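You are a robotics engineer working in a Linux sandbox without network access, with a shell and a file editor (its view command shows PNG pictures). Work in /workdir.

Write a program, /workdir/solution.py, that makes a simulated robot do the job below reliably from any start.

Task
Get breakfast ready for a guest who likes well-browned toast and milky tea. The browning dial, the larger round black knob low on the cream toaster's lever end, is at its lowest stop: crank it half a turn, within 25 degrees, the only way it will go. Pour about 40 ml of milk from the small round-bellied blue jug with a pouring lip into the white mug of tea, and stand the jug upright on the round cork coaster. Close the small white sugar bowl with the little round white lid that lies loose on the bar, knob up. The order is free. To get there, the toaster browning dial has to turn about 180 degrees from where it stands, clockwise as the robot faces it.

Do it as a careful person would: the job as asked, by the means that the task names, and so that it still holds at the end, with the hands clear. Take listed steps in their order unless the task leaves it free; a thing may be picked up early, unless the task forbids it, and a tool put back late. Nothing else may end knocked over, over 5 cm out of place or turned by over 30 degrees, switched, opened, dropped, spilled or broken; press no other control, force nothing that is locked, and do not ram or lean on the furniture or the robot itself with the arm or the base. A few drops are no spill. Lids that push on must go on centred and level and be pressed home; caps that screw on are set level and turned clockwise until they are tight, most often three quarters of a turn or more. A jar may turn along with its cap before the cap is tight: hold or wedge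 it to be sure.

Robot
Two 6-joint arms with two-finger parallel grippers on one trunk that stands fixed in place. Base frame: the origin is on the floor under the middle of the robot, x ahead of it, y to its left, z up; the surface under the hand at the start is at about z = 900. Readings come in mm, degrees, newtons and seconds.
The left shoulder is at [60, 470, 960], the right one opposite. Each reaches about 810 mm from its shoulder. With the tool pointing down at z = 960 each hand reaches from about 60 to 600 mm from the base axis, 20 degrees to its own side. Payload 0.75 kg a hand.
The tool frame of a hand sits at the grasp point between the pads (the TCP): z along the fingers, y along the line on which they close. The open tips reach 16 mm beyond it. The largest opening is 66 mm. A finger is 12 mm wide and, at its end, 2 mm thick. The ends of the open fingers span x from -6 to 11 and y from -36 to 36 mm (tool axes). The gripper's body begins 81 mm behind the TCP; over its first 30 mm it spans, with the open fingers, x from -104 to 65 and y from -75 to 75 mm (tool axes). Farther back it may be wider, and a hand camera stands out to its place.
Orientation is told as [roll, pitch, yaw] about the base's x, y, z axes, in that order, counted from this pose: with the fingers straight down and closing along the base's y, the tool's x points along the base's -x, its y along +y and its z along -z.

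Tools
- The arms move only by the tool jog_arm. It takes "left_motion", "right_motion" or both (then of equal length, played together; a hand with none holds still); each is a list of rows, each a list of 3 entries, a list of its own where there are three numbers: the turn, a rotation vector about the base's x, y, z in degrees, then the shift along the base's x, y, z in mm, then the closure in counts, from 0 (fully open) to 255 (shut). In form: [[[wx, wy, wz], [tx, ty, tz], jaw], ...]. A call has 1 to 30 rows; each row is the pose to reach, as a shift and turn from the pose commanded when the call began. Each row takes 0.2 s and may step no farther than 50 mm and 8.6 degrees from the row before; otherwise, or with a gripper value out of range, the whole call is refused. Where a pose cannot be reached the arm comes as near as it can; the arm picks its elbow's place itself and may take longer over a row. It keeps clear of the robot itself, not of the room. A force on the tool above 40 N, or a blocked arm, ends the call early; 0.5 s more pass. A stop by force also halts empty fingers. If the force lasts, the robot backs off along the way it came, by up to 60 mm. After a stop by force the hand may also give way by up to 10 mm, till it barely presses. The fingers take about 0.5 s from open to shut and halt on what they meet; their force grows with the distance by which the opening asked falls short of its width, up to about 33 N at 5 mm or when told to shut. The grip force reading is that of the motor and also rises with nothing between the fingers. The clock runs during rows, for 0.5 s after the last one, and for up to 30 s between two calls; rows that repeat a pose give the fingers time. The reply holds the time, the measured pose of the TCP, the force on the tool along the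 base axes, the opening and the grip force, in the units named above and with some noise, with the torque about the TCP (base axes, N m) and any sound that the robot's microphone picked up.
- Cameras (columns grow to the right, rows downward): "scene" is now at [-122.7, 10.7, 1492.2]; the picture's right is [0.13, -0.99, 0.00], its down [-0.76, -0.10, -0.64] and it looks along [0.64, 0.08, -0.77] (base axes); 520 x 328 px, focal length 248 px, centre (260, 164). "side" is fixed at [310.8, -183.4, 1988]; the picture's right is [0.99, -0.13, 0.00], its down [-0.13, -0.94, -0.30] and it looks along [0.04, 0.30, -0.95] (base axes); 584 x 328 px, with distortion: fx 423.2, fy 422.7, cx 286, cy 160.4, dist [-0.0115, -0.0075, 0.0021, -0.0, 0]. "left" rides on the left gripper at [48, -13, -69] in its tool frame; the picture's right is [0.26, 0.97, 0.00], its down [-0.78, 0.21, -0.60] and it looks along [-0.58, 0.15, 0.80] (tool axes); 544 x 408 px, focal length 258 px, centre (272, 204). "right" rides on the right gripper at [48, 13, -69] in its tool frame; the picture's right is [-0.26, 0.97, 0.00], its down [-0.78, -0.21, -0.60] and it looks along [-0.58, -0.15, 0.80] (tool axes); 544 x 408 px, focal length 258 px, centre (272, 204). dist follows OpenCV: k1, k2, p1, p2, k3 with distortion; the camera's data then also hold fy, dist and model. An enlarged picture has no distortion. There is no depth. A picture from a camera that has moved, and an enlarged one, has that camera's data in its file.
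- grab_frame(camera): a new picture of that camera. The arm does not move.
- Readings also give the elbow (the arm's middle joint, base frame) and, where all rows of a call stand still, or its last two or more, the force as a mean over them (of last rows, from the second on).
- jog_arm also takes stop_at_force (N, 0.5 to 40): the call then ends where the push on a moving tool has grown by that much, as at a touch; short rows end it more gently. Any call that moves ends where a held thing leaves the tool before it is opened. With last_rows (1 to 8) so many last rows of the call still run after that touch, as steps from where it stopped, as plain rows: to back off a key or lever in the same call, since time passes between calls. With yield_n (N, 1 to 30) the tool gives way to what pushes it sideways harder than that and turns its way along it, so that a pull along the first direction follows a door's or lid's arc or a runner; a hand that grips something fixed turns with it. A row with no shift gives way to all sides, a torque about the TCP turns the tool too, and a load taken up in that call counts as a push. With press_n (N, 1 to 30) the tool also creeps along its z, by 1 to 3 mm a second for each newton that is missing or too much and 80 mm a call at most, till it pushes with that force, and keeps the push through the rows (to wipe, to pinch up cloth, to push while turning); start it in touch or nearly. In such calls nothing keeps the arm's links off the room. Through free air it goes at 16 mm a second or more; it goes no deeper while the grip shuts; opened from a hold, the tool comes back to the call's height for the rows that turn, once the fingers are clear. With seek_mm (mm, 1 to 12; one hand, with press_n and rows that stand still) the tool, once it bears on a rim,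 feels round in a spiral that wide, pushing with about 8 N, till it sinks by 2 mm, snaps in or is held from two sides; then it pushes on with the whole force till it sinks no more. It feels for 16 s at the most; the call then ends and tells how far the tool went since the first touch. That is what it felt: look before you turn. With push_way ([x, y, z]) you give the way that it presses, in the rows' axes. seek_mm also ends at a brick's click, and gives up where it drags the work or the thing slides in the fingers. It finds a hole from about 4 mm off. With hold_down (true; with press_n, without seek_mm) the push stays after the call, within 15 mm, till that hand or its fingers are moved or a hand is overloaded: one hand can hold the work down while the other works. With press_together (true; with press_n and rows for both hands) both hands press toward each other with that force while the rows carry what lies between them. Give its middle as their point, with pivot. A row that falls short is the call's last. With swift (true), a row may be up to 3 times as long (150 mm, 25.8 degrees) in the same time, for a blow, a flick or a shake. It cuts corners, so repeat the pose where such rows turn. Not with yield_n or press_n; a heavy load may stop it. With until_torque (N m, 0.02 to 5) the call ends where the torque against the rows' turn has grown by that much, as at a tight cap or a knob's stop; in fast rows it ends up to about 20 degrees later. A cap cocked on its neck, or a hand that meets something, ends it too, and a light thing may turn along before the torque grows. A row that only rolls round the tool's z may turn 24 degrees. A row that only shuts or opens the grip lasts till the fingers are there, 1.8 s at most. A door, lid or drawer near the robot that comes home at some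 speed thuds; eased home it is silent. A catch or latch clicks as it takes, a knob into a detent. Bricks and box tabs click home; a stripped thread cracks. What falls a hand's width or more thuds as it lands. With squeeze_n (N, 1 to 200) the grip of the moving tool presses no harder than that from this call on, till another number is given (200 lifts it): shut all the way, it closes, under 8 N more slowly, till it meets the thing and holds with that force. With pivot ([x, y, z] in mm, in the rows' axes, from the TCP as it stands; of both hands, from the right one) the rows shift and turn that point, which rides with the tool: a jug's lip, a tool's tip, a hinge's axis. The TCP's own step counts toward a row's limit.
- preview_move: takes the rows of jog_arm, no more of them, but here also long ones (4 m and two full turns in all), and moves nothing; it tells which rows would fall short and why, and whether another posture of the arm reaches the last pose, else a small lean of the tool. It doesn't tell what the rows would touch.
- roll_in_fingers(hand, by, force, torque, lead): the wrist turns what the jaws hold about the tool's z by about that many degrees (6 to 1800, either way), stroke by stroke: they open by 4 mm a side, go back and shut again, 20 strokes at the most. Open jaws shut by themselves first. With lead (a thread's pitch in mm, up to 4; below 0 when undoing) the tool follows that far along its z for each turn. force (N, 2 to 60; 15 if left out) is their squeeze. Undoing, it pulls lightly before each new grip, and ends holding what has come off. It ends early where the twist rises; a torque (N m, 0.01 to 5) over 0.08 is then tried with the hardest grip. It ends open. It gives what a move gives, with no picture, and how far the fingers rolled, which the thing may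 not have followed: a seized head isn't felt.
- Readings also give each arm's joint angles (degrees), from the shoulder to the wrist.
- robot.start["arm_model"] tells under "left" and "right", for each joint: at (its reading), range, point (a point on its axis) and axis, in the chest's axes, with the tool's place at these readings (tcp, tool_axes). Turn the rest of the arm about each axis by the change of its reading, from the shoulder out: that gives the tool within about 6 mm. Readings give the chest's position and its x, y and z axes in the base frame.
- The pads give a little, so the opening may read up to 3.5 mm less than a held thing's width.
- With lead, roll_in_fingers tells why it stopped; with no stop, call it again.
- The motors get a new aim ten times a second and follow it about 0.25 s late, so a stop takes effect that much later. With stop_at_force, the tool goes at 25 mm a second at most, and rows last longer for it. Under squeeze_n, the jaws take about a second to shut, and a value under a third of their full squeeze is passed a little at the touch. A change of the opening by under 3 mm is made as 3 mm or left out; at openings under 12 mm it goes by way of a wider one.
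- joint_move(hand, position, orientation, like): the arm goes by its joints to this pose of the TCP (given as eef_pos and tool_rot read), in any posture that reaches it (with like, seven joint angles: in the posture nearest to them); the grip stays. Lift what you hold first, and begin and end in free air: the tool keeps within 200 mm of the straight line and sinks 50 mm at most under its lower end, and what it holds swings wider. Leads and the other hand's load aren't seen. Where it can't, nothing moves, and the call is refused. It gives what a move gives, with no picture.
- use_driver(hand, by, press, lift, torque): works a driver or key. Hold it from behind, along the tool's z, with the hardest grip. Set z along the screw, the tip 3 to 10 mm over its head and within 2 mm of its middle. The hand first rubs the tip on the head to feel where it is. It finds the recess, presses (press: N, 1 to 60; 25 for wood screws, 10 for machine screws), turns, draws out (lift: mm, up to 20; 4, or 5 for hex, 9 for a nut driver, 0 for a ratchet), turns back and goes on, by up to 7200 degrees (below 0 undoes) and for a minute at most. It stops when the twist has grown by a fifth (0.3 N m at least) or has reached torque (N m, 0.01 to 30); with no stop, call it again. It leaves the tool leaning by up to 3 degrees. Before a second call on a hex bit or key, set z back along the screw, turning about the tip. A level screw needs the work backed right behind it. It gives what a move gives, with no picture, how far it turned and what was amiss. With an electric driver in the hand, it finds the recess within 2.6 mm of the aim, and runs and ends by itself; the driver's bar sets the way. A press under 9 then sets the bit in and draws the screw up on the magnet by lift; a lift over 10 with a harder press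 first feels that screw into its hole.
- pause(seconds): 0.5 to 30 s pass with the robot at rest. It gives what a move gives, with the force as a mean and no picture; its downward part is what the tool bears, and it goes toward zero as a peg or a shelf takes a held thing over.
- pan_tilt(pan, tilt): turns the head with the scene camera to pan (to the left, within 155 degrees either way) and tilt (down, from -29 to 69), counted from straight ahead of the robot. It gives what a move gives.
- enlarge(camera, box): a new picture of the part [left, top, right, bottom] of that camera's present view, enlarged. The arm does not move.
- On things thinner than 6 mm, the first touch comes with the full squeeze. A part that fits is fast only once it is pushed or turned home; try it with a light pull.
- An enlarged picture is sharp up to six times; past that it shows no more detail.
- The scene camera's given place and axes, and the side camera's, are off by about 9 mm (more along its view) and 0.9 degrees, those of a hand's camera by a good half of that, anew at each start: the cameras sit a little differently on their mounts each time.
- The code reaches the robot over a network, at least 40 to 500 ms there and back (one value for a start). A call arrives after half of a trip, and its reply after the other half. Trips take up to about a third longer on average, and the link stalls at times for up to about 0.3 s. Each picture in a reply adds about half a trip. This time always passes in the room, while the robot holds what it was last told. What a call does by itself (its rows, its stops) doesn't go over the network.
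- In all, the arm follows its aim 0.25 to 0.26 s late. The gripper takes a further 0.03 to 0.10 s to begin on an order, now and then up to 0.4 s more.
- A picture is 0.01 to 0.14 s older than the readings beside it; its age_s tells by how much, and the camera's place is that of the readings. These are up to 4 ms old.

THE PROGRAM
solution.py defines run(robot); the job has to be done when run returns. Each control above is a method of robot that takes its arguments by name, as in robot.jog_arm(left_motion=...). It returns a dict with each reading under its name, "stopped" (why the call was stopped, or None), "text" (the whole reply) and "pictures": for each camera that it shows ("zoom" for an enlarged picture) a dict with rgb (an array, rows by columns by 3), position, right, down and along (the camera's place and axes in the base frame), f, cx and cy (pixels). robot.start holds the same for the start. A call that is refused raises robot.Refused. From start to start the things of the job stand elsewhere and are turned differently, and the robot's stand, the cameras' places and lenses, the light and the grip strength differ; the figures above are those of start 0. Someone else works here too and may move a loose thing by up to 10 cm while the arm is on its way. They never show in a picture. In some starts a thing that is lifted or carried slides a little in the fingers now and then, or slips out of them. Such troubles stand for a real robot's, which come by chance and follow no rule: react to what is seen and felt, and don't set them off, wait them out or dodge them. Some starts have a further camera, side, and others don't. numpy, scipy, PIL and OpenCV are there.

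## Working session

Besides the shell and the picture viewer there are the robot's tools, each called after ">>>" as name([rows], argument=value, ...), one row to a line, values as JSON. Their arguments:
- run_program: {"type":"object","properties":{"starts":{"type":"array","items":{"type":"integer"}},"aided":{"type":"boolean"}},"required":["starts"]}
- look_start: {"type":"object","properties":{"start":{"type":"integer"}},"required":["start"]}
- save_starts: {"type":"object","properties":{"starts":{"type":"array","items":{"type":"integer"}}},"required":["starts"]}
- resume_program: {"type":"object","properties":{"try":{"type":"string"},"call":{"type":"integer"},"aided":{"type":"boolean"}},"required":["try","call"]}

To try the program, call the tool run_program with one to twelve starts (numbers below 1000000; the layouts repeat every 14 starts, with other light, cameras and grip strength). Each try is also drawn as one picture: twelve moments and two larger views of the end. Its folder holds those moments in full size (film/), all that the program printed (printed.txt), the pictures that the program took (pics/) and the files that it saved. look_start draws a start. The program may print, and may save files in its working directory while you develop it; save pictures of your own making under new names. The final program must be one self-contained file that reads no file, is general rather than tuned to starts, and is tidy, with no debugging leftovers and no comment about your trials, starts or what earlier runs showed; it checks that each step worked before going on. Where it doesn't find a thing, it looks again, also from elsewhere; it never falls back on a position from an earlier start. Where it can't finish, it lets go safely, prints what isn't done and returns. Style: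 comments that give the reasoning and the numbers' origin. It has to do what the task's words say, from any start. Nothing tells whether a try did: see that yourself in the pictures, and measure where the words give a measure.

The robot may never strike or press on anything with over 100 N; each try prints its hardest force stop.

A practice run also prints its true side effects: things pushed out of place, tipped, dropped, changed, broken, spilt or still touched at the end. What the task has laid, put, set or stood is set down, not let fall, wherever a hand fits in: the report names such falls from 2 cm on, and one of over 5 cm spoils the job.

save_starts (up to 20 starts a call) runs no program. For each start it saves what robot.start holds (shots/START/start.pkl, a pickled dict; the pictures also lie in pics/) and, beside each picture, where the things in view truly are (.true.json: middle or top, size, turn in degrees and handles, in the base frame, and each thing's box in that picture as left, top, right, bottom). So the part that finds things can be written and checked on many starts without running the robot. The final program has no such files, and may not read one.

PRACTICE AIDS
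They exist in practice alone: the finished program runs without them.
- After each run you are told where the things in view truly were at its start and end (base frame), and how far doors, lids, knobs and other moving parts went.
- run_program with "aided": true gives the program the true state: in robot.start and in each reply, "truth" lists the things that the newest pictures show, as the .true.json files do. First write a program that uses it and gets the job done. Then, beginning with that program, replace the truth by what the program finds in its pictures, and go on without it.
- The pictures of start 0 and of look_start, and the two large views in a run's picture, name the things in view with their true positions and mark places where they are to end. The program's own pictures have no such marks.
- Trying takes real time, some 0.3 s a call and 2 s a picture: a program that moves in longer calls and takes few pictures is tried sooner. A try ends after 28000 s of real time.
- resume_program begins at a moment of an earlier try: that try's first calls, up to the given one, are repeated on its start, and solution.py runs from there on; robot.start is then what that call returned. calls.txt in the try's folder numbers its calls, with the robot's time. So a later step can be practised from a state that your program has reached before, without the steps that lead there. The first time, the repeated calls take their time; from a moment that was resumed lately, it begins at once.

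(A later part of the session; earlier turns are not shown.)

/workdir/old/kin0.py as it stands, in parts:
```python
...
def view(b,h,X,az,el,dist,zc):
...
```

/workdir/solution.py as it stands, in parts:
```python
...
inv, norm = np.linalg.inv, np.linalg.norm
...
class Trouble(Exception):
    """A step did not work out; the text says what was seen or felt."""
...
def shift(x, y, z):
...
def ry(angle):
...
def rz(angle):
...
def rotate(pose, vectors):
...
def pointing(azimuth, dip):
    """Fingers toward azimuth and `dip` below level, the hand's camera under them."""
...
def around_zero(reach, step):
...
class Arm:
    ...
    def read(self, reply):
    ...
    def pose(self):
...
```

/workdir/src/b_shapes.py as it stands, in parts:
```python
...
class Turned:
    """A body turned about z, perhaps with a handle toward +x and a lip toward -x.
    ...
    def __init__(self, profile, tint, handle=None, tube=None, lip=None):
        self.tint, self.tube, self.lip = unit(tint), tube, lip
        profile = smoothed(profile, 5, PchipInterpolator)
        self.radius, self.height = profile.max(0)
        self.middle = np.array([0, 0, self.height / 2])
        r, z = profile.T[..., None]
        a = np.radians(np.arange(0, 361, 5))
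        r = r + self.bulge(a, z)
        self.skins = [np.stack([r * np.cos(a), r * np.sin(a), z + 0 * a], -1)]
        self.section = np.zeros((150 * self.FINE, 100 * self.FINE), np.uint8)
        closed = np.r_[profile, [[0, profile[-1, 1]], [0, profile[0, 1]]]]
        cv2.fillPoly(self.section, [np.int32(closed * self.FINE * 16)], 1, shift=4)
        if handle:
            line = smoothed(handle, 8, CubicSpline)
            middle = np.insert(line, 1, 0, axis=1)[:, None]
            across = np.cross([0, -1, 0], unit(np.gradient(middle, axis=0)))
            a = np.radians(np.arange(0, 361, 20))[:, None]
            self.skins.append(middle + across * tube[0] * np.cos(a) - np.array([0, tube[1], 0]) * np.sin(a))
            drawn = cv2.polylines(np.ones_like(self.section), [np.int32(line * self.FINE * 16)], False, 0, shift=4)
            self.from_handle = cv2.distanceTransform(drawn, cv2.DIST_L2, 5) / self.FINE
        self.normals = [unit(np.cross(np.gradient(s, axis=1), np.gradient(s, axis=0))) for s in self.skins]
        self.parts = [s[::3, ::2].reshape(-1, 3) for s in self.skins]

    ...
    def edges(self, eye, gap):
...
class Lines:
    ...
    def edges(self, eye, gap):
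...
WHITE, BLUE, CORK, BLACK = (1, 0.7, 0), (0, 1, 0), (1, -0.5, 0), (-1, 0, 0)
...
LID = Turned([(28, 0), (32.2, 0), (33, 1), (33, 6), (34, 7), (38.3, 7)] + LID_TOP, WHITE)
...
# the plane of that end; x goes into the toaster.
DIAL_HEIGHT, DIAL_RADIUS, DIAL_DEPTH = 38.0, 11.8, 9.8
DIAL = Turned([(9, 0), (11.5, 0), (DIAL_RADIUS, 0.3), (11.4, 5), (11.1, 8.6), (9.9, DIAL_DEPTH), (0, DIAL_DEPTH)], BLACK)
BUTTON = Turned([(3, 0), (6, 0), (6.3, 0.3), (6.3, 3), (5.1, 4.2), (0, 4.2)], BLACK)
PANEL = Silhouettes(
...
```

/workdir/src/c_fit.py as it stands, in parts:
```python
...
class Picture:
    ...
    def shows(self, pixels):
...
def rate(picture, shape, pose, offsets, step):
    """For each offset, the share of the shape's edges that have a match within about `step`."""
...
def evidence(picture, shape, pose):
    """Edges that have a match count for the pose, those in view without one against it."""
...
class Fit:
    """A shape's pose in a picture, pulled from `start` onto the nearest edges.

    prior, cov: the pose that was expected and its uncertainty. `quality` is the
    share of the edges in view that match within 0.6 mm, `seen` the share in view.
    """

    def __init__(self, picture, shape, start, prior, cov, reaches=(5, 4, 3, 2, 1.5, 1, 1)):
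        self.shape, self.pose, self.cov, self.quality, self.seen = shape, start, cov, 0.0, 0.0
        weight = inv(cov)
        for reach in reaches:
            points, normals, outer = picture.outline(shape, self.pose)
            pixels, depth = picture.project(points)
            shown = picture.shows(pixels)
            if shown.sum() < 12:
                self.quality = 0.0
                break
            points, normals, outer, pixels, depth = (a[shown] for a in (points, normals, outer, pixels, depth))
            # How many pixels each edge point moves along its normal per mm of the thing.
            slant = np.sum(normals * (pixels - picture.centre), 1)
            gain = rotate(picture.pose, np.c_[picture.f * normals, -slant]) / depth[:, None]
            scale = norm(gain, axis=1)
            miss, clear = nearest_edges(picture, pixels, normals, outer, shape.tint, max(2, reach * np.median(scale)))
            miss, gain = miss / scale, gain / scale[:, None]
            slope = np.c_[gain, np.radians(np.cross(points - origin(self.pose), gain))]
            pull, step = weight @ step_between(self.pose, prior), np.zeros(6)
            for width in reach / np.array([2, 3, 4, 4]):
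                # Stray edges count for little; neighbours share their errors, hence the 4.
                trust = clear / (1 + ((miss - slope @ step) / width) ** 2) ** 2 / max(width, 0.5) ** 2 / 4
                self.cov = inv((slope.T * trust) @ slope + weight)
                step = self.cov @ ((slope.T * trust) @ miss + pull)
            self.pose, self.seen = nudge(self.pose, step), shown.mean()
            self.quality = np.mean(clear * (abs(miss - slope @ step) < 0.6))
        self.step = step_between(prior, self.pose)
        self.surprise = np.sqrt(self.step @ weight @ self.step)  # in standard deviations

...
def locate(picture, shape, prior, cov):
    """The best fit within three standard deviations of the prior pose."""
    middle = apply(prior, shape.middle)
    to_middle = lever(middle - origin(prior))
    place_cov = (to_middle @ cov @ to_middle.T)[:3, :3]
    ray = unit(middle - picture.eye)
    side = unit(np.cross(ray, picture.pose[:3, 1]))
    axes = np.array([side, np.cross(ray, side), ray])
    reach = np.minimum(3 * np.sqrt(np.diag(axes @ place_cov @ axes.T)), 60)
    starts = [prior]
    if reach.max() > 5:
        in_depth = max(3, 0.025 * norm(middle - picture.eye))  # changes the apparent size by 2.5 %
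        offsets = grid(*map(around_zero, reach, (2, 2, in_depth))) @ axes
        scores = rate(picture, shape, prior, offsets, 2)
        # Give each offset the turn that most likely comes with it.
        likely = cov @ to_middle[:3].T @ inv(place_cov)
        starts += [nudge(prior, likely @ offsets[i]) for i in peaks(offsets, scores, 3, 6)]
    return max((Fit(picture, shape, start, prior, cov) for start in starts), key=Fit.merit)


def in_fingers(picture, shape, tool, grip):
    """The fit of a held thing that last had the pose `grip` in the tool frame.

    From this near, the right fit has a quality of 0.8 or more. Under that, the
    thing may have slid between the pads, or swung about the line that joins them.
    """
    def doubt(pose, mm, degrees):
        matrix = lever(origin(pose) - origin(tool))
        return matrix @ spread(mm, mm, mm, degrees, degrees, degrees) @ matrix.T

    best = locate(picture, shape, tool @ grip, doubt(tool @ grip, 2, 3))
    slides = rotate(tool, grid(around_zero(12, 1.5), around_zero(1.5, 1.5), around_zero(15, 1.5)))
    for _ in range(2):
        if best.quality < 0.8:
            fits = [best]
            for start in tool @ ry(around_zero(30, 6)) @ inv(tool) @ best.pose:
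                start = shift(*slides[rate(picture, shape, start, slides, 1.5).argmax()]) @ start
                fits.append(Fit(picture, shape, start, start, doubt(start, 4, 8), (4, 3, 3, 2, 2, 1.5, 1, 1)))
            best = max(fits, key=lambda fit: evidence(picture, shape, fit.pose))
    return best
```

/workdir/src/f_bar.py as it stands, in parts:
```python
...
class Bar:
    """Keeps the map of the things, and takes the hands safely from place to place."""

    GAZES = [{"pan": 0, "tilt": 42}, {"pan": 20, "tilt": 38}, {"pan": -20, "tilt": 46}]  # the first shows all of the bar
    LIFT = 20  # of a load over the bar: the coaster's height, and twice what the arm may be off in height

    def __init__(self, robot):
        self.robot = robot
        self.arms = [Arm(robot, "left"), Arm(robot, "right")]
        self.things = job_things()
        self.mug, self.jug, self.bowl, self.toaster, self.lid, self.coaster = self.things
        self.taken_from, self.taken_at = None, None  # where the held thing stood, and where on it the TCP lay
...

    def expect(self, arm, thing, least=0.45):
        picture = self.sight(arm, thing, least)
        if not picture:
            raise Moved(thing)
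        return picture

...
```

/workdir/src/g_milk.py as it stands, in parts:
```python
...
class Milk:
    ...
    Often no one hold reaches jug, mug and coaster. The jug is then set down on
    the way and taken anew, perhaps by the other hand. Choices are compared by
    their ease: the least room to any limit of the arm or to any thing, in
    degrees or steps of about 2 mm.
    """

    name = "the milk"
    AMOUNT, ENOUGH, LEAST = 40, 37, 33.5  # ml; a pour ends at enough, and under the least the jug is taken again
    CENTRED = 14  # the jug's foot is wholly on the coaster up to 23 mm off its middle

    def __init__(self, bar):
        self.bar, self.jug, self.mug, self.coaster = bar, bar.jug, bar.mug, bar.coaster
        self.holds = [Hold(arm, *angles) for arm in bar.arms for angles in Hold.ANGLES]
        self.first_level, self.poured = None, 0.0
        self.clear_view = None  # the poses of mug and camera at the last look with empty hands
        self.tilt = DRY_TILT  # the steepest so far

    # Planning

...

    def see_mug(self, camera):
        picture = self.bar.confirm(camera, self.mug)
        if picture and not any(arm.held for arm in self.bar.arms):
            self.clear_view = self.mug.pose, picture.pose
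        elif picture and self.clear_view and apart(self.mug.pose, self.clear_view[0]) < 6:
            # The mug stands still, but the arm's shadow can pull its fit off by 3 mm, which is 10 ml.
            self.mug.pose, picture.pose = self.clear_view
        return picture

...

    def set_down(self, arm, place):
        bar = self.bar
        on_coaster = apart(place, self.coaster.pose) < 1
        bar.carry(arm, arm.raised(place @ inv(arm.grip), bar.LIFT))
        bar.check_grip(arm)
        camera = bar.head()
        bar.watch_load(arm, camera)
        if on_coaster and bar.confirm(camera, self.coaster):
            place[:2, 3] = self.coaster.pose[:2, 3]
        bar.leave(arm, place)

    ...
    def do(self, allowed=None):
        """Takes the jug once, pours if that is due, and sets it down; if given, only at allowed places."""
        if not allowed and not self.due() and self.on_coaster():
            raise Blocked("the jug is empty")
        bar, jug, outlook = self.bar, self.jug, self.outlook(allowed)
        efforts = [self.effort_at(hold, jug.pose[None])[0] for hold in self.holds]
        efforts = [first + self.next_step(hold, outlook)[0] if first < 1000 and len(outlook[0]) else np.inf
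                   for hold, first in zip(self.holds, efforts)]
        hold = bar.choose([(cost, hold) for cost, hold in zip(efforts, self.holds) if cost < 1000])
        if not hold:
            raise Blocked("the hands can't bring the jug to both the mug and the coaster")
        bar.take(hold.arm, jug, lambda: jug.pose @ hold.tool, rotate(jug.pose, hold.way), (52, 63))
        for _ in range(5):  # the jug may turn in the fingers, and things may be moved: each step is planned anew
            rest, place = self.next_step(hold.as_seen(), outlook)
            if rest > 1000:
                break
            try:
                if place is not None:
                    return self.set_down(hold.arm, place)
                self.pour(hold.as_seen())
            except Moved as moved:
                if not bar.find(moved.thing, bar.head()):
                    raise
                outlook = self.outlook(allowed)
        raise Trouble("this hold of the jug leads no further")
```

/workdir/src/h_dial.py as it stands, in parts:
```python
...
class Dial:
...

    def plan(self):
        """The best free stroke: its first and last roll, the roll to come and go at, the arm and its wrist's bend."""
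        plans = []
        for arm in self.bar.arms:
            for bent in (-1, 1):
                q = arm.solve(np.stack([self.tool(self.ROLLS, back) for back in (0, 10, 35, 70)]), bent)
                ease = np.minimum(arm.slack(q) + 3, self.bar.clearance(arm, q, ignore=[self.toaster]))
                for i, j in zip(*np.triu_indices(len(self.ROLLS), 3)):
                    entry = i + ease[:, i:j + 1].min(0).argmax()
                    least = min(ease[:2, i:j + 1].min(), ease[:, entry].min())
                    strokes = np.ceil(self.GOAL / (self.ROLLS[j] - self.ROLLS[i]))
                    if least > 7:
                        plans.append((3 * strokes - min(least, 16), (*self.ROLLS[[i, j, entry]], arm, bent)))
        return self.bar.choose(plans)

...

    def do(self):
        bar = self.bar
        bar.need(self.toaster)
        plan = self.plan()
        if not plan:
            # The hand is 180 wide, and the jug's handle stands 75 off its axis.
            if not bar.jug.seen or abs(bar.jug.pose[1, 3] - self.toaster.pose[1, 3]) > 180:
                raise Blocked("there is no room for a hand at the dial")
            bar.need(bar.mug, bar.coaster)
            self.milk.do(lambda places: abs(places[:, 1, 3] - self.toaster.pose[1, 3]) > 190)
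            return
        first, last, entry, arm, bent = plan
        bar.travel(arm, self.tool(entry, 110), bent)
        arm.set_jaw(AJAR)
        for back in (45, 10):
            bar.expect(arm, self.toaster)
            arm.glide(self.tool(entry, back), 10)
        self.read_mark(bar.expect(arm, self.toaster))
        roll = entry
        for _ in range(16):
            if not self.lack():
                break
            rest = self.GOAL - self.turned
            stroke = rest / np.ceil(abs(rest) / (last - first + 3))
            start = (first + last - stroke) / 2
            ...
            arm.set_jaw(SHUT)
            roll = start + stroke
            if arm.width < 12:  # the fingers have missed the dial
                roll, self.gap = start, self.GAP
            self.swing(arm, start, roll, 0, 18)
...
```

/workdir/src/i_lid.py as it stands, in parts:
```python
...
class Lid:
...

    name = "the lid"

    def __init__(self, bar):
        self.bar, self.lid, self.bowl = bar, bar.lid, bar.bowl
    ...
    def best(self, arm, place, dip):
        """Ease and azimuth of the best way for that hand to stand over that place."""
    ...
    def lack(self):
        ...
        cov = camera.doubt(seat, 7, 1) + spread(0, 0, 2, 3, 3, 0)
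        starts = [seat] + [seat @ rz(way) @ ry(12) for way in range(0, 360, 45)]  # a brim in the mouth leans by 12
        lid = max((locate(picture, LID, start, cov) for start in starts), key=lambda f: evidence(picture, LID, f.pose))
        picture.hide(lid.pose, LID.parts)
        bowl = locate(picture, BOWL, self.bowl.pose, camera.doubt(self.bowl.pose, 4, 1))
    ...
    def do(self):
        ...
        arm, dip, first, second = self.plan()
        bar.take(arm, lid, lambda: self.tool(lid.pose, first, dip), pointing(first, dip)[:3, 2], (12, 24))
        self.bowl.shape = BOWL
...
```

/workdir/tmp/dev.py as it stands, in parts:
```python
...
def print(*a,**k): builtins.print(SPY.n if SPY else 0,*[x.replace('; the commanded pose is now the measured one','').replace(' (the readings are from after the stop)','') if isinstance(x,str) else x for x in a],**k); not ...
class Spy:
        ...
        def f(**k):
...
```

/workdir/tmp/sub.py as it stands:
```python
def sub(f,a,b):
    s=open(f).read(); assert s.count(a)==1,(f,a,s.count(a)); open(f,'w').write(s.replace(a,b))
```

```bash
cd /workdir && python3 - <<'E'
exec(open('tmp/sub.py').read())
sub('src/b_shapes.py','''DIAL = Turned([(9, 0), (11.5, 0), (DIAL_RADIUS, 0.3), (11.4, 5), (11.1, 8.6), (9.9, DIAL_DEPTH), (0, DIAL_DEPTH)], BLACK)
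''','''DIAL = Turned([(9, 0), (11.5, 0), (11.8, 0.3), (11.4, 5), (11.1, 8.6), (9.9, DIAL_DEPTH), (0, DIAL_DEPTH)], BLACK)
''')
sub('src/b_shapes.py','DIAL_HEIGHT, DIAL_RADIUS, DIAL_DEPTH = 38.0, 11.8, 9.8','DIAL_HEIGHT, DIAL_DEPTH = 38.0, 9.8')
sub('src/b_shapes.py','self.radius, self.height = profile.max(0)','self.height = profile[:, 1].max()')
sub('src/f_bar.py','''{"pan": -20, "tilt": 46}]  # the first shows all of the bar''','''{"pan": -20, "tilt": 46}]  # the first shows all the bar''')
sub('src/c_fit.py','''    starts = [prior]
''','''    guesses = [prior]
''')
sub('src/c_fit.py','        starts += [nudge','        guesses += [nudge')
sub('src/c_fit.py','Fit(picture, shape, start, prior, cov) for start in starts)','Fit(picture, shape, guess, prior, cov) for guess in guesses)')
sub('src/c_fit.py','''            for start in tool @ ry(around_zero(30, 6)) @ inv(tool) @ best.pose:
                start = shift(*slides[rate(picture, shape, start, slides, 1.5).argmax()]) @ start
                fits.append(Fit(picture, shape, start, start, doubt(start, 4, 8), (4, 3, 3, 2, 2, 1.5, 1, 1)))
''','''            for guess in tool @ ry(around_zero(30, 6)) @ inv(tool) @ best.pose:
                guess = shift(*slides[rate(picture, shape, guess, slides, 1.5).argmax()]) @ guess
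                fits.append(Fit(picture, shape, guess, guess, doubt(guess, 4, 8), (4, 3, 3, 2, 2, 1.5, 1, 1)))
''')
sub('src/c_fit.py','pulled from `start` onto the nearest edges.','pulled from a guess onto the nearest edges.')
sub('src/c_fit.py','''    prior, cov: the pose that was expected and its uncertainty. `quality` is the
    share of the edges in view that match within 0.6 mm, `seen` the share in view.
''','''    prior, cov: the pose that was expected and its uncertainty. reaches: how far off
    each round looks for edges. `quality` is the share of the edges in view that
    match within 0.6 mm, `seen` the share in view.
''')
sub('src/c_fit.py','def __init__(self, picture, shape, start, prior,','def __init__(self, picture, shape, guess, prior,')
sub('src/c_fit.py','= shape, start, cov, 0.0, 0.0','= shape, guess, cov, 0.0, 0.0')
sub('src/i_lid.py','''        starts = [seat] + [seat @ rz(way) @ ry(12) for way in range(0, 360, 45)]  # a brim in the mouth leans by 12
        lid = max((locate(picture, LID, start, cov) for start in starts), key=lambda f: evidence(picture, LID, f.pose))
''','''        leaning = [seat @ rz(way) @ ry(12) for way in range(0, 360, 45)]  # with its brim in the mouth it leans by 12
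        fits = [locate(picture, LID, guess, cov) for guess in (seat, *leaning)]
        lid = max(fits, key=lambda fit: evidence(picture, LID, fit.pose))
''')
sub('src/i_lid.py','''    name = "the lid"
''','''    name = "the lid"
    WIDTHS = 12, 24  # of a good grip: the knob measures 19.6 and its neck 10, and the pads give by up to 3.5
''')
sub('src/i_lid.py','pointing(first, dip)[:3, 2], (12, 24))','pointing(first, dip)[:3, 2], self.WIDTHS)')
sub('src/g_milk.py','''    CENTRED = 14  # the jug's foot is wholly on the coaster up to 23 mm off its middle
''','''    CENTRED = 14  # the jug's foot is wholly on the coaster up to 23 mm off its middle
    WIDTHS = 52, 63  # of a good grip: the neck measures 58 to 60, and the pads give by up to 3.5
''')
sub('src/g_milk.py','rotate(jug.pose, hold.way), (52, 63))','rotate(jug.pose, hold.way), self.WIDTHS)')
sub('src/g_milk.py','''        raise Trouble("this hold of the jug leads no further")
''','''        raise Trouble("this hold of the jug leads no further")


''')
sub('src/f_bar.py','''    def expect(self, arm, thing, least=0.45):
''','''    def expect(self, arm, thing, least=0.45):
        """A sight that has to succeed. Fitted where the thing no longer is, its shape gives under 0.25."""
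''')
sub('src/g_milk.py','''    def set_down(self, arm, place):
''','''    def set_down(self, arm, place):
        """Carries the jug to that pose. The coaster is looked at once more, since it may have been moved."""
''')
sub('src/g_milk.py','''    def see_mug(self, camera):
''','''    def see_mug(self, camera):
        """The head's close-up of the mug, placed so that it agrees with the map; None if too little shows."""
''')
sub('src/h_dial.py','''    def do(self):
''','''    def do(self):
        """Turns the dial to its goal; if the jug stands in the hand's way, it moves the jug instead."""
''')
sub('src/h_dial.py','''        for _ in range(16):
''','''        for _ in range(16):  # the shortest strokes, of 15 degrees, take 12
''')
sub('src/h_dial.py','''            if arm.width < 12:  # the fingers have missed the dial
''','''            if arm.width < 12:  # the dial is 23 wide: the fingers have missed it
''')
sub('src/i_lid.py','''    def plan(self):
''','''    def plan(self):
        """The arm, its fingers' dip, and their azimuths at the lid and at the bowl."""
''')
E
./build.sh final; awk 'length>120{print FILENAME": "FNR": "length}' src/*.py; grep -n "DIAL_RADIUS\|\.radius" solution.py; python3 -c "
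import solution; print('ok')"; cp -r src old/src_025
```

```text
ok
```

>>> run_program(starts=[210,211,212,213,214,215,216,217,218,219,220,221])

```text
start 210: the program ran to its end; ended at 314 s after 279 calls; force stops 0; side effects: none; picture: runs/025_start210/film.png
truly, at the start (base frame, mm): sugar bowl lid middle [525.0, -84.0, 918.0], turned -172.0 degrees; sugar bowl middle [348.0, -21.0, 932.0], turned 54.0 degrees; toaster browning dial middle [582.0, 350.0, 938.0], turned to 0.0 degrees (shut 0.0, open 250.0); milk jug middle [361.0, 245.0, 950.0], turned 147.0 degrees; mug middle [495.0, 50.0, 947.0], turned 116.0 degrees; coaster middle [386.0, 408.0, 903.0], turned -71.0 degrees; slice of bread middle [439.0, -430.0, 913.0]; side plate middle [440.0, -430.0, 910.0], turned -90.0 degrees; tealight middle [610.0, -510.0, 908.0], turned -90.0 degrees; toaster cancel button middle [585.0, 410.0, 938.0], slid to -0.0 (shut 0.0, open 2.0); toaster lever middle [691.0, 380.0, 1026.0], slid to -0.0 (shut 0.0, open 76.0)
truly, at the end (base frame, mm): sugar bowl lid middle [348.0, -21.0, 976.0], turned -154.0 degrees; sugar bowl middle [348.0, -21.0, 932.0], turned 54.0 degrees; toaster browning dial middle [580.0, 352.0, 938.0], turned to 181.1 degrees (shut 0.0, open 250.0); milk jug middle [387.0, 430.0, 956.0], turned 105.0 degrees; mug middle [495.0, 50.0, 947.0], turned 117.0 degrees; coaster middle [386.0, 407.0, 903.0], turned -71.0 degrees; slice of bread middle [439.0, -430.0, 913.0]; side plate middle [440.0, -430.0, 910.0], turned -90.0 degrees; tealight middle [610.0, -510.0, 908.0], turned -90.0 degrees
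truly, parts that move: toaster browning dial turns from 0 (shut) to 250 (open) degrees: 0 at the start, 0 to 181.1 on the way, 181.1 at the end; toaster cancel button slides from 0 (shut) to 2 (open) mm: -0 at the start, -0 to -0 on the way, -0 at the end; toaster lever slides from 0 (shut) to 76 (open) mm: -0 at the start, -0 to -0 on the way, -0 at the end; top bar drawer slides from 0 (shut) to 390 (open) mm: 0 at the start, 0 to 0 on the way, 0 at the end; dial turns from 0 (shut) to 355 (open) degrees: 0 at the start, 0 to 0 on the way, 0 at the end; middle bar drawer slides from 0 (shut) to 390 (open) mm: 0 at the start, 0 to 0 on the way, 0 at the end; kettle switch turns from 0 (shut) to 14 (open) degrees: 0 at the start, 0 to 0 on the way, 0 at the end; kettle lid turns from 0 (shut) to 82 (open) degrees: -0 at the start, -0 to -0 on the way, -0 at the end
Done: dial turned 181 degrees, 42 ml poured, jug and lid in place.

start 211: the program ran to its end; ended at 520 s after 407 calls; force stops 0; side effects: none; picture: runs/025_start211/film.png
truly, at the start (base frame, mm): sugar bowl lid middle [563.0, -334.0, 918.0], turned 166.0 degrees; sugar bowl middle [457.0, -187.0, 932.0], turned -51.0 degrees; toaster browning dial middle [632.0, 250.0, 938.0], turned to 0.0 degrees (shut 0.0, open 250.0); milk jug middle [460.0, 144.0, 950.0], turned -121.0 degrees; mug middle [604.0, -106.0, 947.0], turned -10.0 degrees; coaster middle [464.0, 358.0, 903.0], turned -145.0 degrees; slice of bread middle [489.0, -530.0, 913.0]; side plate middle [490.0, -530.0, 910.0], turned -90.0 degrees
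truly, at the end (base frame, mm): sugar bowl lid middle [456.0, -186.0, 976.0], turned 174.0 degrees; sugar bowl middle [458.0, -186.0, 932.0], turned -52.0 degrees; toaster browning dial middle [629.0, 255.0, 938.0], turned to 176.9 degrees (shut 0.0, open 250.0); milk jug middle [463.0, 375.0, 956.0], turned 121.0 degrees; mug middle [604.0, -106.0, 947.0], turned -10.0 degrees; coaster middle [464.0, 357.0, 903.0], turned -145.0 degrees; slice of bread middle [489.0, -530.0, 913.0]; side plate middle [490.0, -530.0, 910.0], turned -90.0 degrees
truly, parts that move: toaster browning dial turns from 0 (shut) to 250 (open) degrees: 0 at the start, 0 to 177.1 on the way, 176.9 at the end; toaster lever slides from 0 (shut) to 76 (open) mm: -0 at the start, -0 to -0 on the way, -0 at the end; top bar drawer slides from 0 (shut) to 390 (open) mm: 0 at the start, 0 to 0 on the way, 0 at the end; dial turns from 0 (shut) to 355 (open) degrees: 0 at the start, 0 to 0 on the way, 0 at the end; toaster cancel button slides from 0 (shut) to 2 (open) mm: -0 at the start, -0 to -0 on the way, -0 at the end; middle bar drawer slides from 0 (shut) to 390 (open) mm: 0 at the start, 0 to 0 on the way, 0 at the end; kettle switch turns from 0 (shut) to 14 (open) degrees: 0 at the start, 0 to 0 on the way, 0 at the end; kettle lid turns from 0 (shut) to 82 (open) degrees: -0 at the start, -0 to -0 on the way, -0 at the end
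Done: dial turned 181 degrees, 40 ml poured, jug and lid in place.

start 212: the program ran to its end; ended at 371 s after 302 calls; force stops 0; side effects: none; picture: runs/025_start212/film.png
truly, at the start (base frame, mm): sugar bowl lid middle [529.0, -284.0, 918.0], turned 165.0 degrees; sugar bowl middle [339.0, -270.0, 932.0], turned -90.0 degrees; toaster browning dial middle [532.0, 150.0, 938.0], turned to 0.0 degrees (shut 0.0, open 250.0); milk jug middle [361.0, -109.0, 950.0], turned -55.0 degrees; mug middle [579.0, -174.0, 947.0], turned 170.0 degrees; coaster middle [322.0, 200.0, 903.0], turned 148.0 degrees
truly, at the end (base frame, mm): sugar bowl lid middle [339.0, -269.0, 976.0], turned 175.0 degrees; sugar bowl middle [339.0, -270.0, 932.0], turned -90.0 degrees; toaster browning dial middle [531.0, 150.0, 938.0], turned to 173.3 degrees (shut 0.0, open 250.0); milk jug middle [343.0, 205.0, 956.0], turned 14.0 degrees; mug middle [579.0, -174.0, 947.0], turned 170.0 degrees; coaster middle [324.0, 198.0, 903.0], turned 148.0 degrees; slice of bread middle [389.0, -630.0, 913.0]; side plate middle [390.0, -630.0, 910.0], turned -90.0 degrees
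truly, parts that move: toaster browning dial turns from 0 (shut) to 250 (open) degrees: 0 at the start, 0 to 173.3 on the way, 173.3 at the end; toaster lever slides from 0 (shut) to 76 (open) mm: -0 at the start, -0 to -0 on the way, -0 at the end; top bar drawer slides from 0 (shut) to 390 (open) mm: 0 at the start, 0 to 0 on the way, 0 at the end; dial turns from 0 (shut) to 355 (open) degrees: 0 at the start, 0 to 0 on the way, 0 at the end; toaster cancel button slides from 0 (shut) to 2 (open) mm: -0 at the start, -0 to -0 on the way, -0 at the end; middle bar drawer slides from 0 (shut) to 390 (open) mm: 0 at the start, 0 to 0 on the way, 0 at the end; kettle switch turns from 0 (shut) to 14 (open) degrees: 0 at the start, 0 to 0 on the way, 0 at the end; kettle lid turns from 0 (shut) to 82 (open) degrees: -0 at the start, -0 to -0 on the way, -0 at the end
Trouble with the lid: the lid is not where it was.
Done: dial turned 180 degrees, 42 ml poured, jug and lid in place.

start 213: the program ran to its end; ended at 453 s after 296 calls; force stops 0; side effects: none; picture: runs/025_start213/film.png
truly, at the start (base frame, mm): sugar bowl lid middle [630.0, -250.0, 918.0], turned 73.0 degrees; sugar bowl middle [332.0, -162.0, 932.0], turned -64.0 degrees; milk jug middle [503.0, 55.0, 950.0], turned 36.0 degrees; mug middle [482.0, -101.0, 947.0], turned 30.0 degrees; coaster middle [350.0, 302.0, 903.0], turned 152.0 degrees; slice of bread middle [439.0, -580.0, 913.0]; side plate middle [440.0, -580.0, 910.0], turned -90.0 degrees; tealight middle [610.0, -660.0, 908.0], turned -90.0 degrees
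truly, at the end (base frame, mm): sugar bowl lid middle [333.0, -161.0, 976.0], turned 103.0 degrees; sugar bowl middle [333.0, -161.0, 932.0], turned -64.0 degrees; milk jug middle [371.0, 299.0, 956.0], turned -1.0 degrees; mug middle [482.0, -101.0, 947.0], turned 30.0 degrees; coaster middle [351.0, 302.0, 903.0], turned 152.0 degrees; slice of bread middle [439.0, -580.0, 913.0]; side plate middle [440.0, -580.0, 910.0], turned -90.0 degrees
truly, parts that move: toaster browning dial turns from 0 (shut) to 250 (open) degrees: 0 at the start, 0 to 176.9 on the way, 176.9 at the end; toaster cancel button slides from 0 (shut) to 2 (open) mm: -0 at the start, -0 to -0 on the way, -0 at the end; toaster lever slides from 0 (shut) to 76 (open) mm: -0 at the start, -0 to -0 on the way, -0 at the end; top bar drawer slides from 0 (shut) to 390 (open) mm: 0 at the start, 0 to 0 on the way, 0 at the end; dial turns from 0 (shut) to 355 (open) degrees: 0 at the start, 0 to 0 on the way, 0 at the end; middle bar drawer slides from 0 (shut) to 390 (open) mm: 0 at the start, 0 to 0 on the way, 0 at the end; kettle switch turns from 0 (shut) to 14 (open) degrees: 0 at the start, 0 to 0 on the way, 0 at the end; kettle lid turns from 0 (shut) to 82 (open) degrees: -0 at the start, -0 to -0 on the way, -0 at the end
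Done: dial turned 182 degrees, 38 ml poured, jug and lid in place.

start 214: the program ran to its end; ended at 564 s after 411 calls; force stops 0; side effects: none; picture: runs/025_start214/film.png
truly, at the start (base frame, mm): sugar bowl lid middle [511.0, -360.0, 918.0], turned 115.0 degrees; sugar bowl middle [313.0, -361.0, 932.0], turned 25.0 degrees; toaster browning dial middle [532.0, 150.0, 938.0], turned to 0.0 degrees (shut 0.0, open 250.0); milk jug middle [428.0, -67.0, 950.0], turned -145.0 degrees; mug middle [677.0, -158.0, 947.0], turned -13.0 degrees; coaster middle [430.0, 264.0, 903.0], turned -59.0 degrees
truly, at the end (base frame, mm): sugar bowl lid middle [313.0, -361.0, 976.0], turned 126.0 degrees; sugar bowl middle [314.0, -361.0, 932.0], turned 25.0 degrees; toaster browning dial middle [532.0, 150.0, 938.0], turned to 179.1 degrees (shut 0.0, open 250.0); milk jug middle [441.0, 283.0, 956.0], turned 76.0 degrees; mug middle [677.0, -158.0, 947.0], turned -13.0 degrees; coaster middle [431.0, 263.0, 903.0], turned -58.0 degrees; slice of bread middle [389.0, -630.0, 913.0]; side plate middle [390.0, -630.0, 910.0], turned -90.0 degrees
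truly, parts that move: toaster browning dial turns from 0 (shut) to 250 (open) degrees: 0 at the start, 0 to 179.1 on the way, 179.1 at the end; toaster cancel button slides from 0 (shut) to 2 (open) mm: -0 at the start, -0 to -0 on the way, -0 at the end; toaster lever slides from 0 (shut) to 76 (open) mm: -0 at the start, -0 to -0 on the way, -0 at the end; top bar drawer slides from 0 (shut) to 390 (open) mm: 0 at the start, 0 to 0 on the way, 0 at the end; dial turns from 0 (shut) to 355 (open) degrees: 0 at the start, 0 to 0 on the way, 0 at the end; middle bar drawer slides from 0 (shut) to 390 (open) mm: 0 at the start, 0 to 0 on the way, 0 at the end; kettle switch turns from 0 (shut) to 14 (open) degrees: 0 at the start, 0 to 0 on the way, 0 at the end; kettle lid turns from 0 (shut) to 82 (open) degrees: -0 at the start, -0 to -0 on the way, -0 at the end
Trouble with the milk: the jug has slid toward the fingers' ends.
Done: dial turned 181 degrees, 38 ml poured, jug and lid in place.

start 215: the program ran to its end; ended at 405 s after 287 calls; force stops 0; side effects: none; picture: runs/025_start215/film.png
truly, at the start (base frame, mm): sugar bowl lid middle [470.0, -245.0, 918.0], turned -132.0 degrees; sugar bowl middle [483.0, -42.0, 932.0], turned -87.0 degrees; toaster browning dial middle [532.0, 350.0, 938.0], turned to 0.0 degrees (shut 0.0, open 250.0); milk jug middle [414.0, 157.0, 950.0], turned -90.0 degrees; mug middle [554.0, 123.0, 947.0], turned 148.0 degrees; coaster middle [297.0, 430.0, 903.0], turned -116.0 degrees; slice of bread middle [389.0, -430.0, 913.0]; side plate middle [390.0, -430.0, 910.0], turned -90.0 degrees; tealight middle [560.0, -510.0, 908.0], turned -90.0 degrees; toaster cancel button middle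 [535.0, 410.0, 938.0], slid to -0.0 (shut 0.0, open 2.0); toaster lever middle [641.0, 380.0, 1026.0], slid to -0.0 (shut 0.0, open 76.0); kitchen scale middle [550.0, -750.0, 909.0], turned -90.0 degrees
truly, at the end (base frame, mm): sugar bowl lid middle [484.0, -41.0, 976.0], turned -122.0 degrees; sugar bowl middle [484.0, -41.0, 932.0], turned -87.0 degrees; toaster browning dial middle [531.0, 351.0, 938.0], turned to 177.5 degrees (shut 0.0, open 250.0); milk jug middle [296.0, 450.0, 956.0], turned 105.0 degrees; mug middle [554.0, 123.0, 947.0], turned 148.0 degrees; coaster middle [297.0, 429.0, 903.0], turned -116.0 degrees; slice of bread middle [389.0, -430.0, 913.0]; side plate middle [390.0, -430.0, 910.0], turned -90.0 degrees; tealight middle [560.0, -510.0, 908.0], turned -90.0 degrees; toaster lever middle [640.0, 381.0, 1026.0], slid to -0.0 (shut 0.0, open 76.0)
truly, parts that move: toaster browning dial turns from 0 (shut) to 250 (open) degrees: 0 at the start, 0 to 177.5 on the way, 177.5 at the end; toaster cancel button slides from 0 (shut) to 2 (open) mm: -0 at the start, -0 to -0 on the way, -0 at the end; toaster lever slides from 0 (shut) to 76 (open) mm: -0 at the start, -0 to -0 on the way, -0 at the end; kitchen scale tare button slides from 0 (shut) to 2 (open) mm: -0 at the start, -0 to -0 on the way, -0 at the end; top bar drawer slides from 0 (shut) to 390 (open) mm: 0 at the start, 0 to 0 on the way, 0 at the end; dial turns from 0 (shut) to 355 (open) degrees: 0 at the start, 0 to 0 on the way, 0 at the end; middle bar drawer slides from 0 (shut) to 390 (open) mm: 0 at the start, 0 to 0 on the way, 0 at the end; kettle switch turns from 0 (shut) to 14 (open) degrees: 0 at the start, 0 to 0 on the way, 0 at the end
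Done: dial turned 181 degrees, 40 ml poured, jug and lid in place.

start 216: the program ran to its end; ended at 467 s after 358 calls; force stops 0; side effects: none; picture: runs/025_start216/film.png
truly, at the start (base frame, mm): sugar bowl lid middle [450.0, -212.0, 918.0], turned 73.0 degrees; sugar bowl middle [436.0, -55.0, 932.0], turned 61.0 degrees; toaster browning dial middle [582.0, 350.0, 938.0], turned to 0.0 degrees (shut 0.0, open 250.0); milk jug middle [380.0, 186.0, 950.0], turned -126.0 degrees; mug middle [558.0, 75.0, 947.0], turned -178.0 degrees; coaster middle [356.0, 388.0, 903.0], turned -64.0 degrees; slice of bread middle [439.0, -430.0, 913.0]; side plate middle [440.0, -430.0, 910.0], turned -90.0 degrees; tealight middle [610.0, -510.0, 908.0], turned -90.0 degrees; toaster cancel button middle [585.0, 410.0, 938.0], slid to -0.0 (shut 0.0, open 2.0); toaster lever middle [691.0, 380.0, 1026.0], slid to -0.0 (shut 0.0, open 76.0)
truly, at the end (base frame, mm): sugar bowl lid middle [436.0, -53.0, 976.0], turned 93.0 degrees; sugar bowl middle [436.0, -54.0, 932.0], turned 62.0 degrees; toaster browning dial middle [581.0, 351.0, 938.0], turned to 180.2 degrees (shut 0.0, open 250.0); milk jug middle [379.0, 391.0, 956.0], turned 1.0 degrees; mug middle [558.0, 75.0, 947.0], turned -177.0 degrees; coaster middle [356.0, 389.0, 903.0], turned -63.0 degrees; slice of bread middle [439.0, -430.0, 913.0]; side plate middle [440.0, -430.0, 910.0], turned -90.0 degrees; tealight middle [610.0, -510.0, 908.0], turned -90.0 degrees
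truly, parts that move: toaster browning dial turns from 0 (shut) to 250 (open) degrees: 0 at the start, 0 to 180.2 on the way, 180.2 at the end; toaster cancel button slides from 0 (shut) to 2 (open) mm: -0 at the start, -0 to -0 on the way, -0 at the end; toaster lever slides from 0 (shut) to 76 (open) mm: -0 at the start, -0 to -0 on the way, -0 at the end; top bar drawer slides from 0 (shut) to 390 (open) mm: 0 at the start, 0 to 0 on the way, 0 at the end; dial turns from 0 (shut) to 355 (open) degrees: 0 at the start, 0 to 0 on the way, 0 at the end; middle bar drawer slides from 0 (shut) to 390 (open) mm: 0 at the start, 0 to 0 on the way, 0 at the end; kettle lid turns from 0 (shut) to 82 (open) degrees: -0 at the start, -0 to -0 on the way, -0 at the end; kettle switch turns from 0 (shut) to 14 (open) degrees: 0 at the start, 0 to 0 on the way, 0 at the end
Done: dial turned 180 degrees, 35 ml poured, jug and lid in place.

start 217: the program ran to its end; ended at 360 s after 248 calls; force stops 0; side effects: none; picture: runs/025_start217/film.png
truly, at the start (base frame, mm): sugar bowl lid middle [446.0, -266.0, 918.0], turned -91.0 degrees; sugar bowl middle [373.0, -68.0, 932.0], turned 99.0 degrees; toaster browning dial middle [532.0, 350.0, 938.0], turned to 0.0 degrees (shut 0.0, open 250.0); milk jug middle [371.0, 85.0, 950.0], turned 40.0 degrees; mug middle [628.0, 154.0, 947.0], turned 50.0 degrees; coaster middle [438.0, 232.0, 903.0], turned 157.0 degrees; slice of bread middle [389.0, -430.0, 913.0]; side plate middle [390.0, -430.0, 910.0], turned -90.0 degrees; tealight middle [560.0, -510.0, 908.0], turned -90.0 degrees; toaster cancel button middle [535.0, 410.0, 938.0], slid to -0.0 (shut 0.0, open 2.0); toaster lever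 middle [641.0, 380.0, 1026.0], slid to -0.0 (shut 0.0, open 76.0); kitchen scale tare button middle [464.0, -805.0, 919.0], slid to -0.0 (shut 0.0, open 2.0); kitchen scale middle [550.0, -750.0, 909.0], turned -90.0 degrees
truly, at the end (base frame, mm): sugar bowl lid middle [374.0, -67.0, 976.0], turned -79.0 degrees; sugar bowl middle [373.0, -68.0, 932.0], turned 99.0 degrees; toaster browning dial middle [531.0, 350.0, 938.0], turned to 178.3 degrees (shut 0.0, open 250.0); milk jug middle [452.0, 247.0, 956.0], turned 60.0 degrees; mug middle [628.0, 154.0, 947.0], turned 50.0 degrees; coaster middle [438.0, 232.0, 903.0], turned 157.0 degrees; slice of bread middle [389.0, -430.0, 913.0]; side plate middle [390.0, -430.0, 910.0], turned -90.0 degrees; tealight middle [560.0, -510.0, 908.0], turned -90.0 degrees; toaster lever middle [641.0, 380.0, 1026.0], slid to -0.0 (shut 0.0, open 76.0)
truly, parts that move: toaster browning dial turns from 0 (shut) to 250 (open) degrees: 0 at the start, 0 to 178.3 on the way, 178.3 at the end; toaster cancel button slides from 0 (shut) to 2 (open) mm: -0 at the start, -0 to -0 on the way, -0 at the end; toaster lever slides from 0 (shut) to 76 (open) mm: -0 at the start, -0 to -0 on the way, -0 at the end; kitchen scale tare button slides from 0 (shut) to 2 (open) mm: -0 at the start, -0 to -0 on the way, -0 at the end; top bar drawer slides from 0 (shut) to 390 (open) mm: 0 at the start, 0 to 0 on the way, 0 at the end; dial turns from 0 (shut) to 355 (open) degrees: 0 at the start, 0 to 0 on the way, 0 at the end; middle bar drawer slides from 0 (shut) to 390 (open) mm: 0 at the start, 0 to 0 on the way, 0 at the end; kettle switch turns from 0 (shut) to 14 (open) degrees: 0 at the start, 0 to 0 on the way, 0 at the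 end
Trouble with the lid: the lid is not where it was.
Done: dial turned 181 degrees, 39 ml poured, jug and lid in place.

start 218: the program ran to its end; ended at 340 s after 274 calls; force stops 0; side effects: none; picture: runs/025_start218/film.png
truly, at the start (base frame, mm): sugar bowl lid middle [397.0, -357.0, 918.0], turned 122.0 degrees; sugar bowl middle [455.0, -224.0, 932.0], turned -132.0 degrees; toaster browning dial middle [532.0, 250.0, 938.0], turned to 0.0 degrees (shut 0.0, open 250.0); milk jug middle [365.0, -60.0, 950.0], turned -107.0 degrees; mug middle [557.0, -43.0, 947.0], turned 161.0 degrees; coaster middle [344.0, 121.0, 903.0], turned 122.0 degrees; slice of bread middle [389.0, -530.0, 913.0]; side plate middle [390.0, -530.0, 910.0], turned -90.0 degrees; tealight middle [560.0, -610.0, 908.0], turned -90.0 degrees; toaster lever middle [641.0, 280.0, 1026.0], slid to -0.0 (shut 0.0, open 76.0); teaspoon middle [615.0, -340.0, 907.0], turned -82.0 degrees
truly, at the end (base frame, mm): sugar bowl lid middle [456.0, -223.0, 976.0], turned 133.0 degrees; sugar bowl middle [455.0, -224.0, 932.0], turned -131.0 degrees; toaster browning dial middle [532.0, 250.0, 938.0], turned to 178.7 degrees (shut 0.0, open 250.0); milk jug middle [323.0, 116.0, 956.0], turned -166.0 degrees; mug middle [557.0, -43.0, 947.0], turned 161.0 degrees; coaster middle [344.0, 122.0, 903.0], turned 122.0 degrees; slice of bread middle [389.0, -530.0, 913.0]; side plate middle [390.0, -530.0, 910.0], turned -90.0 degrees; tealight middle [560.0, -610.0, 908.0], turned -90.0 degrees; toaster cancel button middle [535.0, 310.0, 938.0], slid to -0.0 (shut 0.0, open 2.0)
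truly, parts that move: toaster browning dial turns from 0 (shut) to 250 (open) degrees: 0 at the start, 0 to 178.7 on the way, 178.7 at the end; toaster lever slides from 0 (shut) to 76 (open) mm: -0 at the start, -0 to -0 on the way, -0 at the end; toaster cancel button slides from 0 (shut) to 2 (open) mm: -0 at the start, -0 to -0 on the way, -0 at the end; top bar drawer slides from 0 (shut) to 390 (open) mm: 0 at the start, 0 to 0 on the way, 0 at the end; dial turns from 0 (shut) to 355 (open) degrees: 0 at the start, 0 to 0 on the way, 0 at the end; middle bar drawer slides from 0 (shut) to 390 (open) mm: 0 at the start, 0 to 0 on the way, 0 at the end; kettle switch turns from 0 (shut) to 14 (open) degrees: 0 at the start, 0 to 0 on the way, 0 at the end; kettle lid turns from 0 (shut) to 82 (open) degrees: -0 at the start, -0 to -0 on the way, -0 at the end
Done: dial turned 182 degrees, 41 ml poured, jug and lid in place.

start 219: the program ran to its end; ended at 505 s after 309 calls; force stops 0; side effects: none; picture: runs/025_start219/film.png
truly, at the start (base frame, mm): sugar bowl lid middle [447.0, -310.0, 918.0], turned -16.0 degrees; sugar bowl middle [307.0, -113.0, 932.0], turned -94.0 degrees; toaster browning dial middle [532.0, 250.0, 938.0], turned to 0.0 degrees (shut 0.0, open 250.0); milk jug middle [503.0, 52.0, 950.0], turned -130.0 degrees; mug middle [548.0, -130.0, 947.0], turned 31.0 degrees; coaster middle [289.0, 221.0, 903.0], turned -32.0 degrees; slice of bread middle [389.0, -530.0, 913.0]; side plate middle [390.0, -530.0, 910.0], turned -90.0 degrees; toaster cancel button middle [535.0, 310.0, 938.0], slid to -0.0 (shut 0.0, open 2.0); tealight middle [560.0, -610.0, 908.0], turned -90.0 degrees; toaster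 lever middle [641.0, 280.0, 1026.0], slid to -0.0 (shut 0.0, open 76.0); teaspoon middle [615.0, -340.0, 907.0], turned -82.0 degrees; toaster middle [672.0, 280.0, 995.0], turned -90.0 degrees
truly, at the end (base frame, mm): sugar bowl lid middle [307.0, -111.0, 976.0], turned 24.0 degrees; sugar bowl middle [308.0, -112.0, 932.0], turned -95.0 degrees; toaster browning dial middle [531.0, 250.0, 938.0], turned to 178.2 degrees (shut 0.0, open 250.0); milk jug middle [306.0, 231.0, 956.0], turned 30.0 degrees; mug middle [548.0, -130.0, 947.0], turned 31.0 degrees; coaster middle [289.0, 221.0, 903.0], turned -32.0 degrees; slice of bread middle [389.0, -530.0, 913.0]; side plate middle [390.0, -530.0, 910.0], turned -90.0 degrees; tealight middle [560.0, -610.0, 908.0], turned -90.0 degrees; toaster lever middle [641.0, 280.0, 1026.0], slid to -0.0 (shut 0.0, open 76.0)
truly, parts that move: toaster browning dial turns from 0 (shut) to 250 (open) degrees: 0 at the start, 0 to 178.2 on the way, 178.2 at the end; toaster cancel button slides from 0 (shut) to 2 (open) mm: -0 at the start, -0 to -0 on the way, -0 at the end; toaster lever slides from 0 (shut) to 76 (open) mm: -0 at the start, -0 to -0 on the way, -0 at the end; top bar drawer slides from 0 (shut) to 390 (open) mm: 0 at the start, 0 to 0 on the way, 0 at the end; dial turns from 0 (shut) to 355 (open) degrees: 0 at the start, 0 to 0 on the way, 0 at the end; middle bar drawer slides from 0 (shut) to 390 (open) mm: 0 at the start, 0 to 0 on the way, 0 at the end; kettle switch turns from 0 (shut) to 14 (open) degrees: 0 at the start, 0 to 0 on the way, 0 at the end; kettle lid turns from 0 (shut) to 82 (open) degrees: -0 at the start, -0 to -0 on the way, -0 at the end
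Done: dial turned 183 degrees, 41 ml poured, jug and lid in place.

start 220: the program ran to its end; ended at 331 s after 265 calls; force stops 0; side effects: none; picture: runs/025_start220/film.png
truly, at the start (base frame, mm): sugar bowl lid middle [493.0, -131.0, 918.0], turned -80.0 degrees; sugar bowl middle [315.0, -133.0, 932.0], turned -152.0 degrees; toaster browning dial middle [532.0, 250.0, 938.0], turned to 0.0 degrees (shut 0.0, open 250.0); milk jug middle [324.0, 67.0, 950.0], turned 46.0 degrees; mug middle [582.0, 32.0, 947.0], turned -154.0 degrees; coaster middle [283.0, 348.0, 903.0], turned 116.0 degrees; slice of bread middle [389.0, -530.0, 913.0]; side plate middle [390.0, -530.0, 910.0], turned -90.0 degrees; toaster cancel button middle [535.0, 310.0, 938.0], slid to -0.0 (shut 0.0, open 2.0); tealight middle [560.0, -610.0, 908.0], turned -90.0 degrees; toaster lever middle [641.0, 280.0, 1026.0], slid to -0.0 (shut 0.0, open 76.0); teaspoon middle [615.0, -340.0, 907.0], turned -82.0 degrees
truly, at the end (base frame, mm): sugar bowl lid middle [315.0, -133.0, 976.0], turned -70.0 degrees; sugar bowl middle [316.0, -133.0, 932.0], turned -152.0 degrees; toaster browning dial middle [531.0, 251.0, 938.0], turned to 177.3 degrees (shut 0.0, open 250.0); milk jug middle [302.0, 347.0, 956.0], turned 1.0 degrees; mug middle [582.0, 32.0, 947.0], turned -154.0 degrees; coaster middle [283.0, 347.0, 903.0], turned 116.0 degrees; slice of bread middle [389.0, -530.0, 913.0]; side plate middle [390.0, -530.0, 910.0], turned -90.0 degrees; tealight middle [560.0, -610.0, 908.0], turned -90.0 degrees
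truly, parts that move: toaster browning dial turns from 0 (shut) to 250 (open) degrees: 0 at the start, 0 to 177.3 on the way, 177.3 at the end; toaster cancel button slides from 0 (shut) to 2 (open) mm: -0 at the start, -0 to -0 on the way, -0 at the end; toaster lever slides from 0 (shut) to 76 (open) mm: -0 at the start, -0 to -0 on the way, -0 at the end; top bar drawer slides from 0 (shut) to 390 (open) mm: 0 at the start, 0 to 0 on the way, 0 at the end; dial turns from 0 (shut) to 355 (open) degrees: 0 at the start, 0 to 0 on the way, 0 at the end; middle bar drawer slides from 0 (shut) to 390 (open) mm: 0 at the start, 0 to 0 on the way, 0 at the end; kettle switch turns from 0 (shut) to 14 (open) degrees: 0 at the start, 0 to 0 on the way, 0 at the end; kettle lid turns from 0 (shut) to 82 (open) degrees: -0 at the start, -0 to -0 on the way, -0 at the end
Done: dial turned 181 degrees, 37 ml poured, jug and lid in place.

start 221: the program ran to its end; ended at 472 s after 336 calls; force stops 0; side effects: none; picture: runs/025_start221/film.png
truly, at the start (base frame, mm): sugar bowl lid middle [460.0, -377.0, 918.0], turned -180.0 degrees; sugar bowl middle [349.0, -187.0, 932.0], turned -171.0 degrees; toaster browning dial middle [582.0, 200.0, 938.0], turned to 0.0 degrees (shut 0.0, open 250.0); milk jug middle [447.0, 49.0, 950.0], turned -60.0 degrees; mug middle [617.0, -101.0, 947.0], turned -129.0 degrees; coaster middle [437.0, 248.0, 903.0], turned 74.0 degrees; slice of bread middle [439.0, -580.0, 913.0]; side plate middle [440.0, -580.0, 910.0], turned -90.0 degrees; toaster cancel button middle [585.0, 260.0, 938.0], slid to -0.0 (shut 0.0, open 2.0); tealight middle [610.0, -660.0, 908.0], turned -90.0 degrees; teaspoon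 middle [665.0, -390.0, 907.0], turned -82.0 degrees
truly, at the end (base frame, mm): sugar bowl lid middle [350.0, -185.0, 976.0], turned -151.0 degrees; sugar bowl middle [350.0, -186.0, 932.0], turned -171.0 degrees; toaster browning dial middle [582.0, 200.0, 938.0], turned to 178.7 degrees (shut 0.0, open 250.0); milk jug middle [458.0, 249.0, 956.0], turned -1.0 degrees; mug middle [617.0, -101.0, 947.0], turned -129.0 degrees; coaster middle [438.0, 248.0, 903.0], turned 73.0 degrees; slice of bread middle [439.0, -580.0, 913.0]; side plate middle [440.0, -580.0, 910.0], turned -90.0 degrees
truly, parts that move: toaster browning dial turns from 0 (shut) to 250 (open) degrees: 0 at the start, 0 to 178.7 on the way, 178.7 at the end; toaster cancel button slides from 0 (shut) to 2 (open) mm: -0 at the start, -0 to -0 on the way, -0 at the end; toaster lever slides from 0 (shut) to 76 (open) mm: -0 at the start, -0 to -0 on the way, -0 at the end; top bar drawer slides from 0 (shut) to 390 (open) mm: 0 at the start, 0 to 0 on the way, 0 at the end; dial turns from 0 (shut) to 355 (open) degrees: 0 at the start, 0 to 0 on the way, 0 at the end; middle bar drawer slides from 0 (shut) to 390 (open) mm: 0 at the start, 0 to 0 on the way, 0 at the end; kettle switch turns from 0 (shut) to 14 (open) degrees: 0 at the start, 0 to 0 on the way, 0 at the end; kettle lid turns from 0 (shut) to 82 (open) degrees: -0 at the start, -0 to -0 on the way, -0 at the end
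Trouble with the lid: the lid is not where it was.
Done: dial turned 182 degrees, 43 ml poured, jug and lid in place.
```

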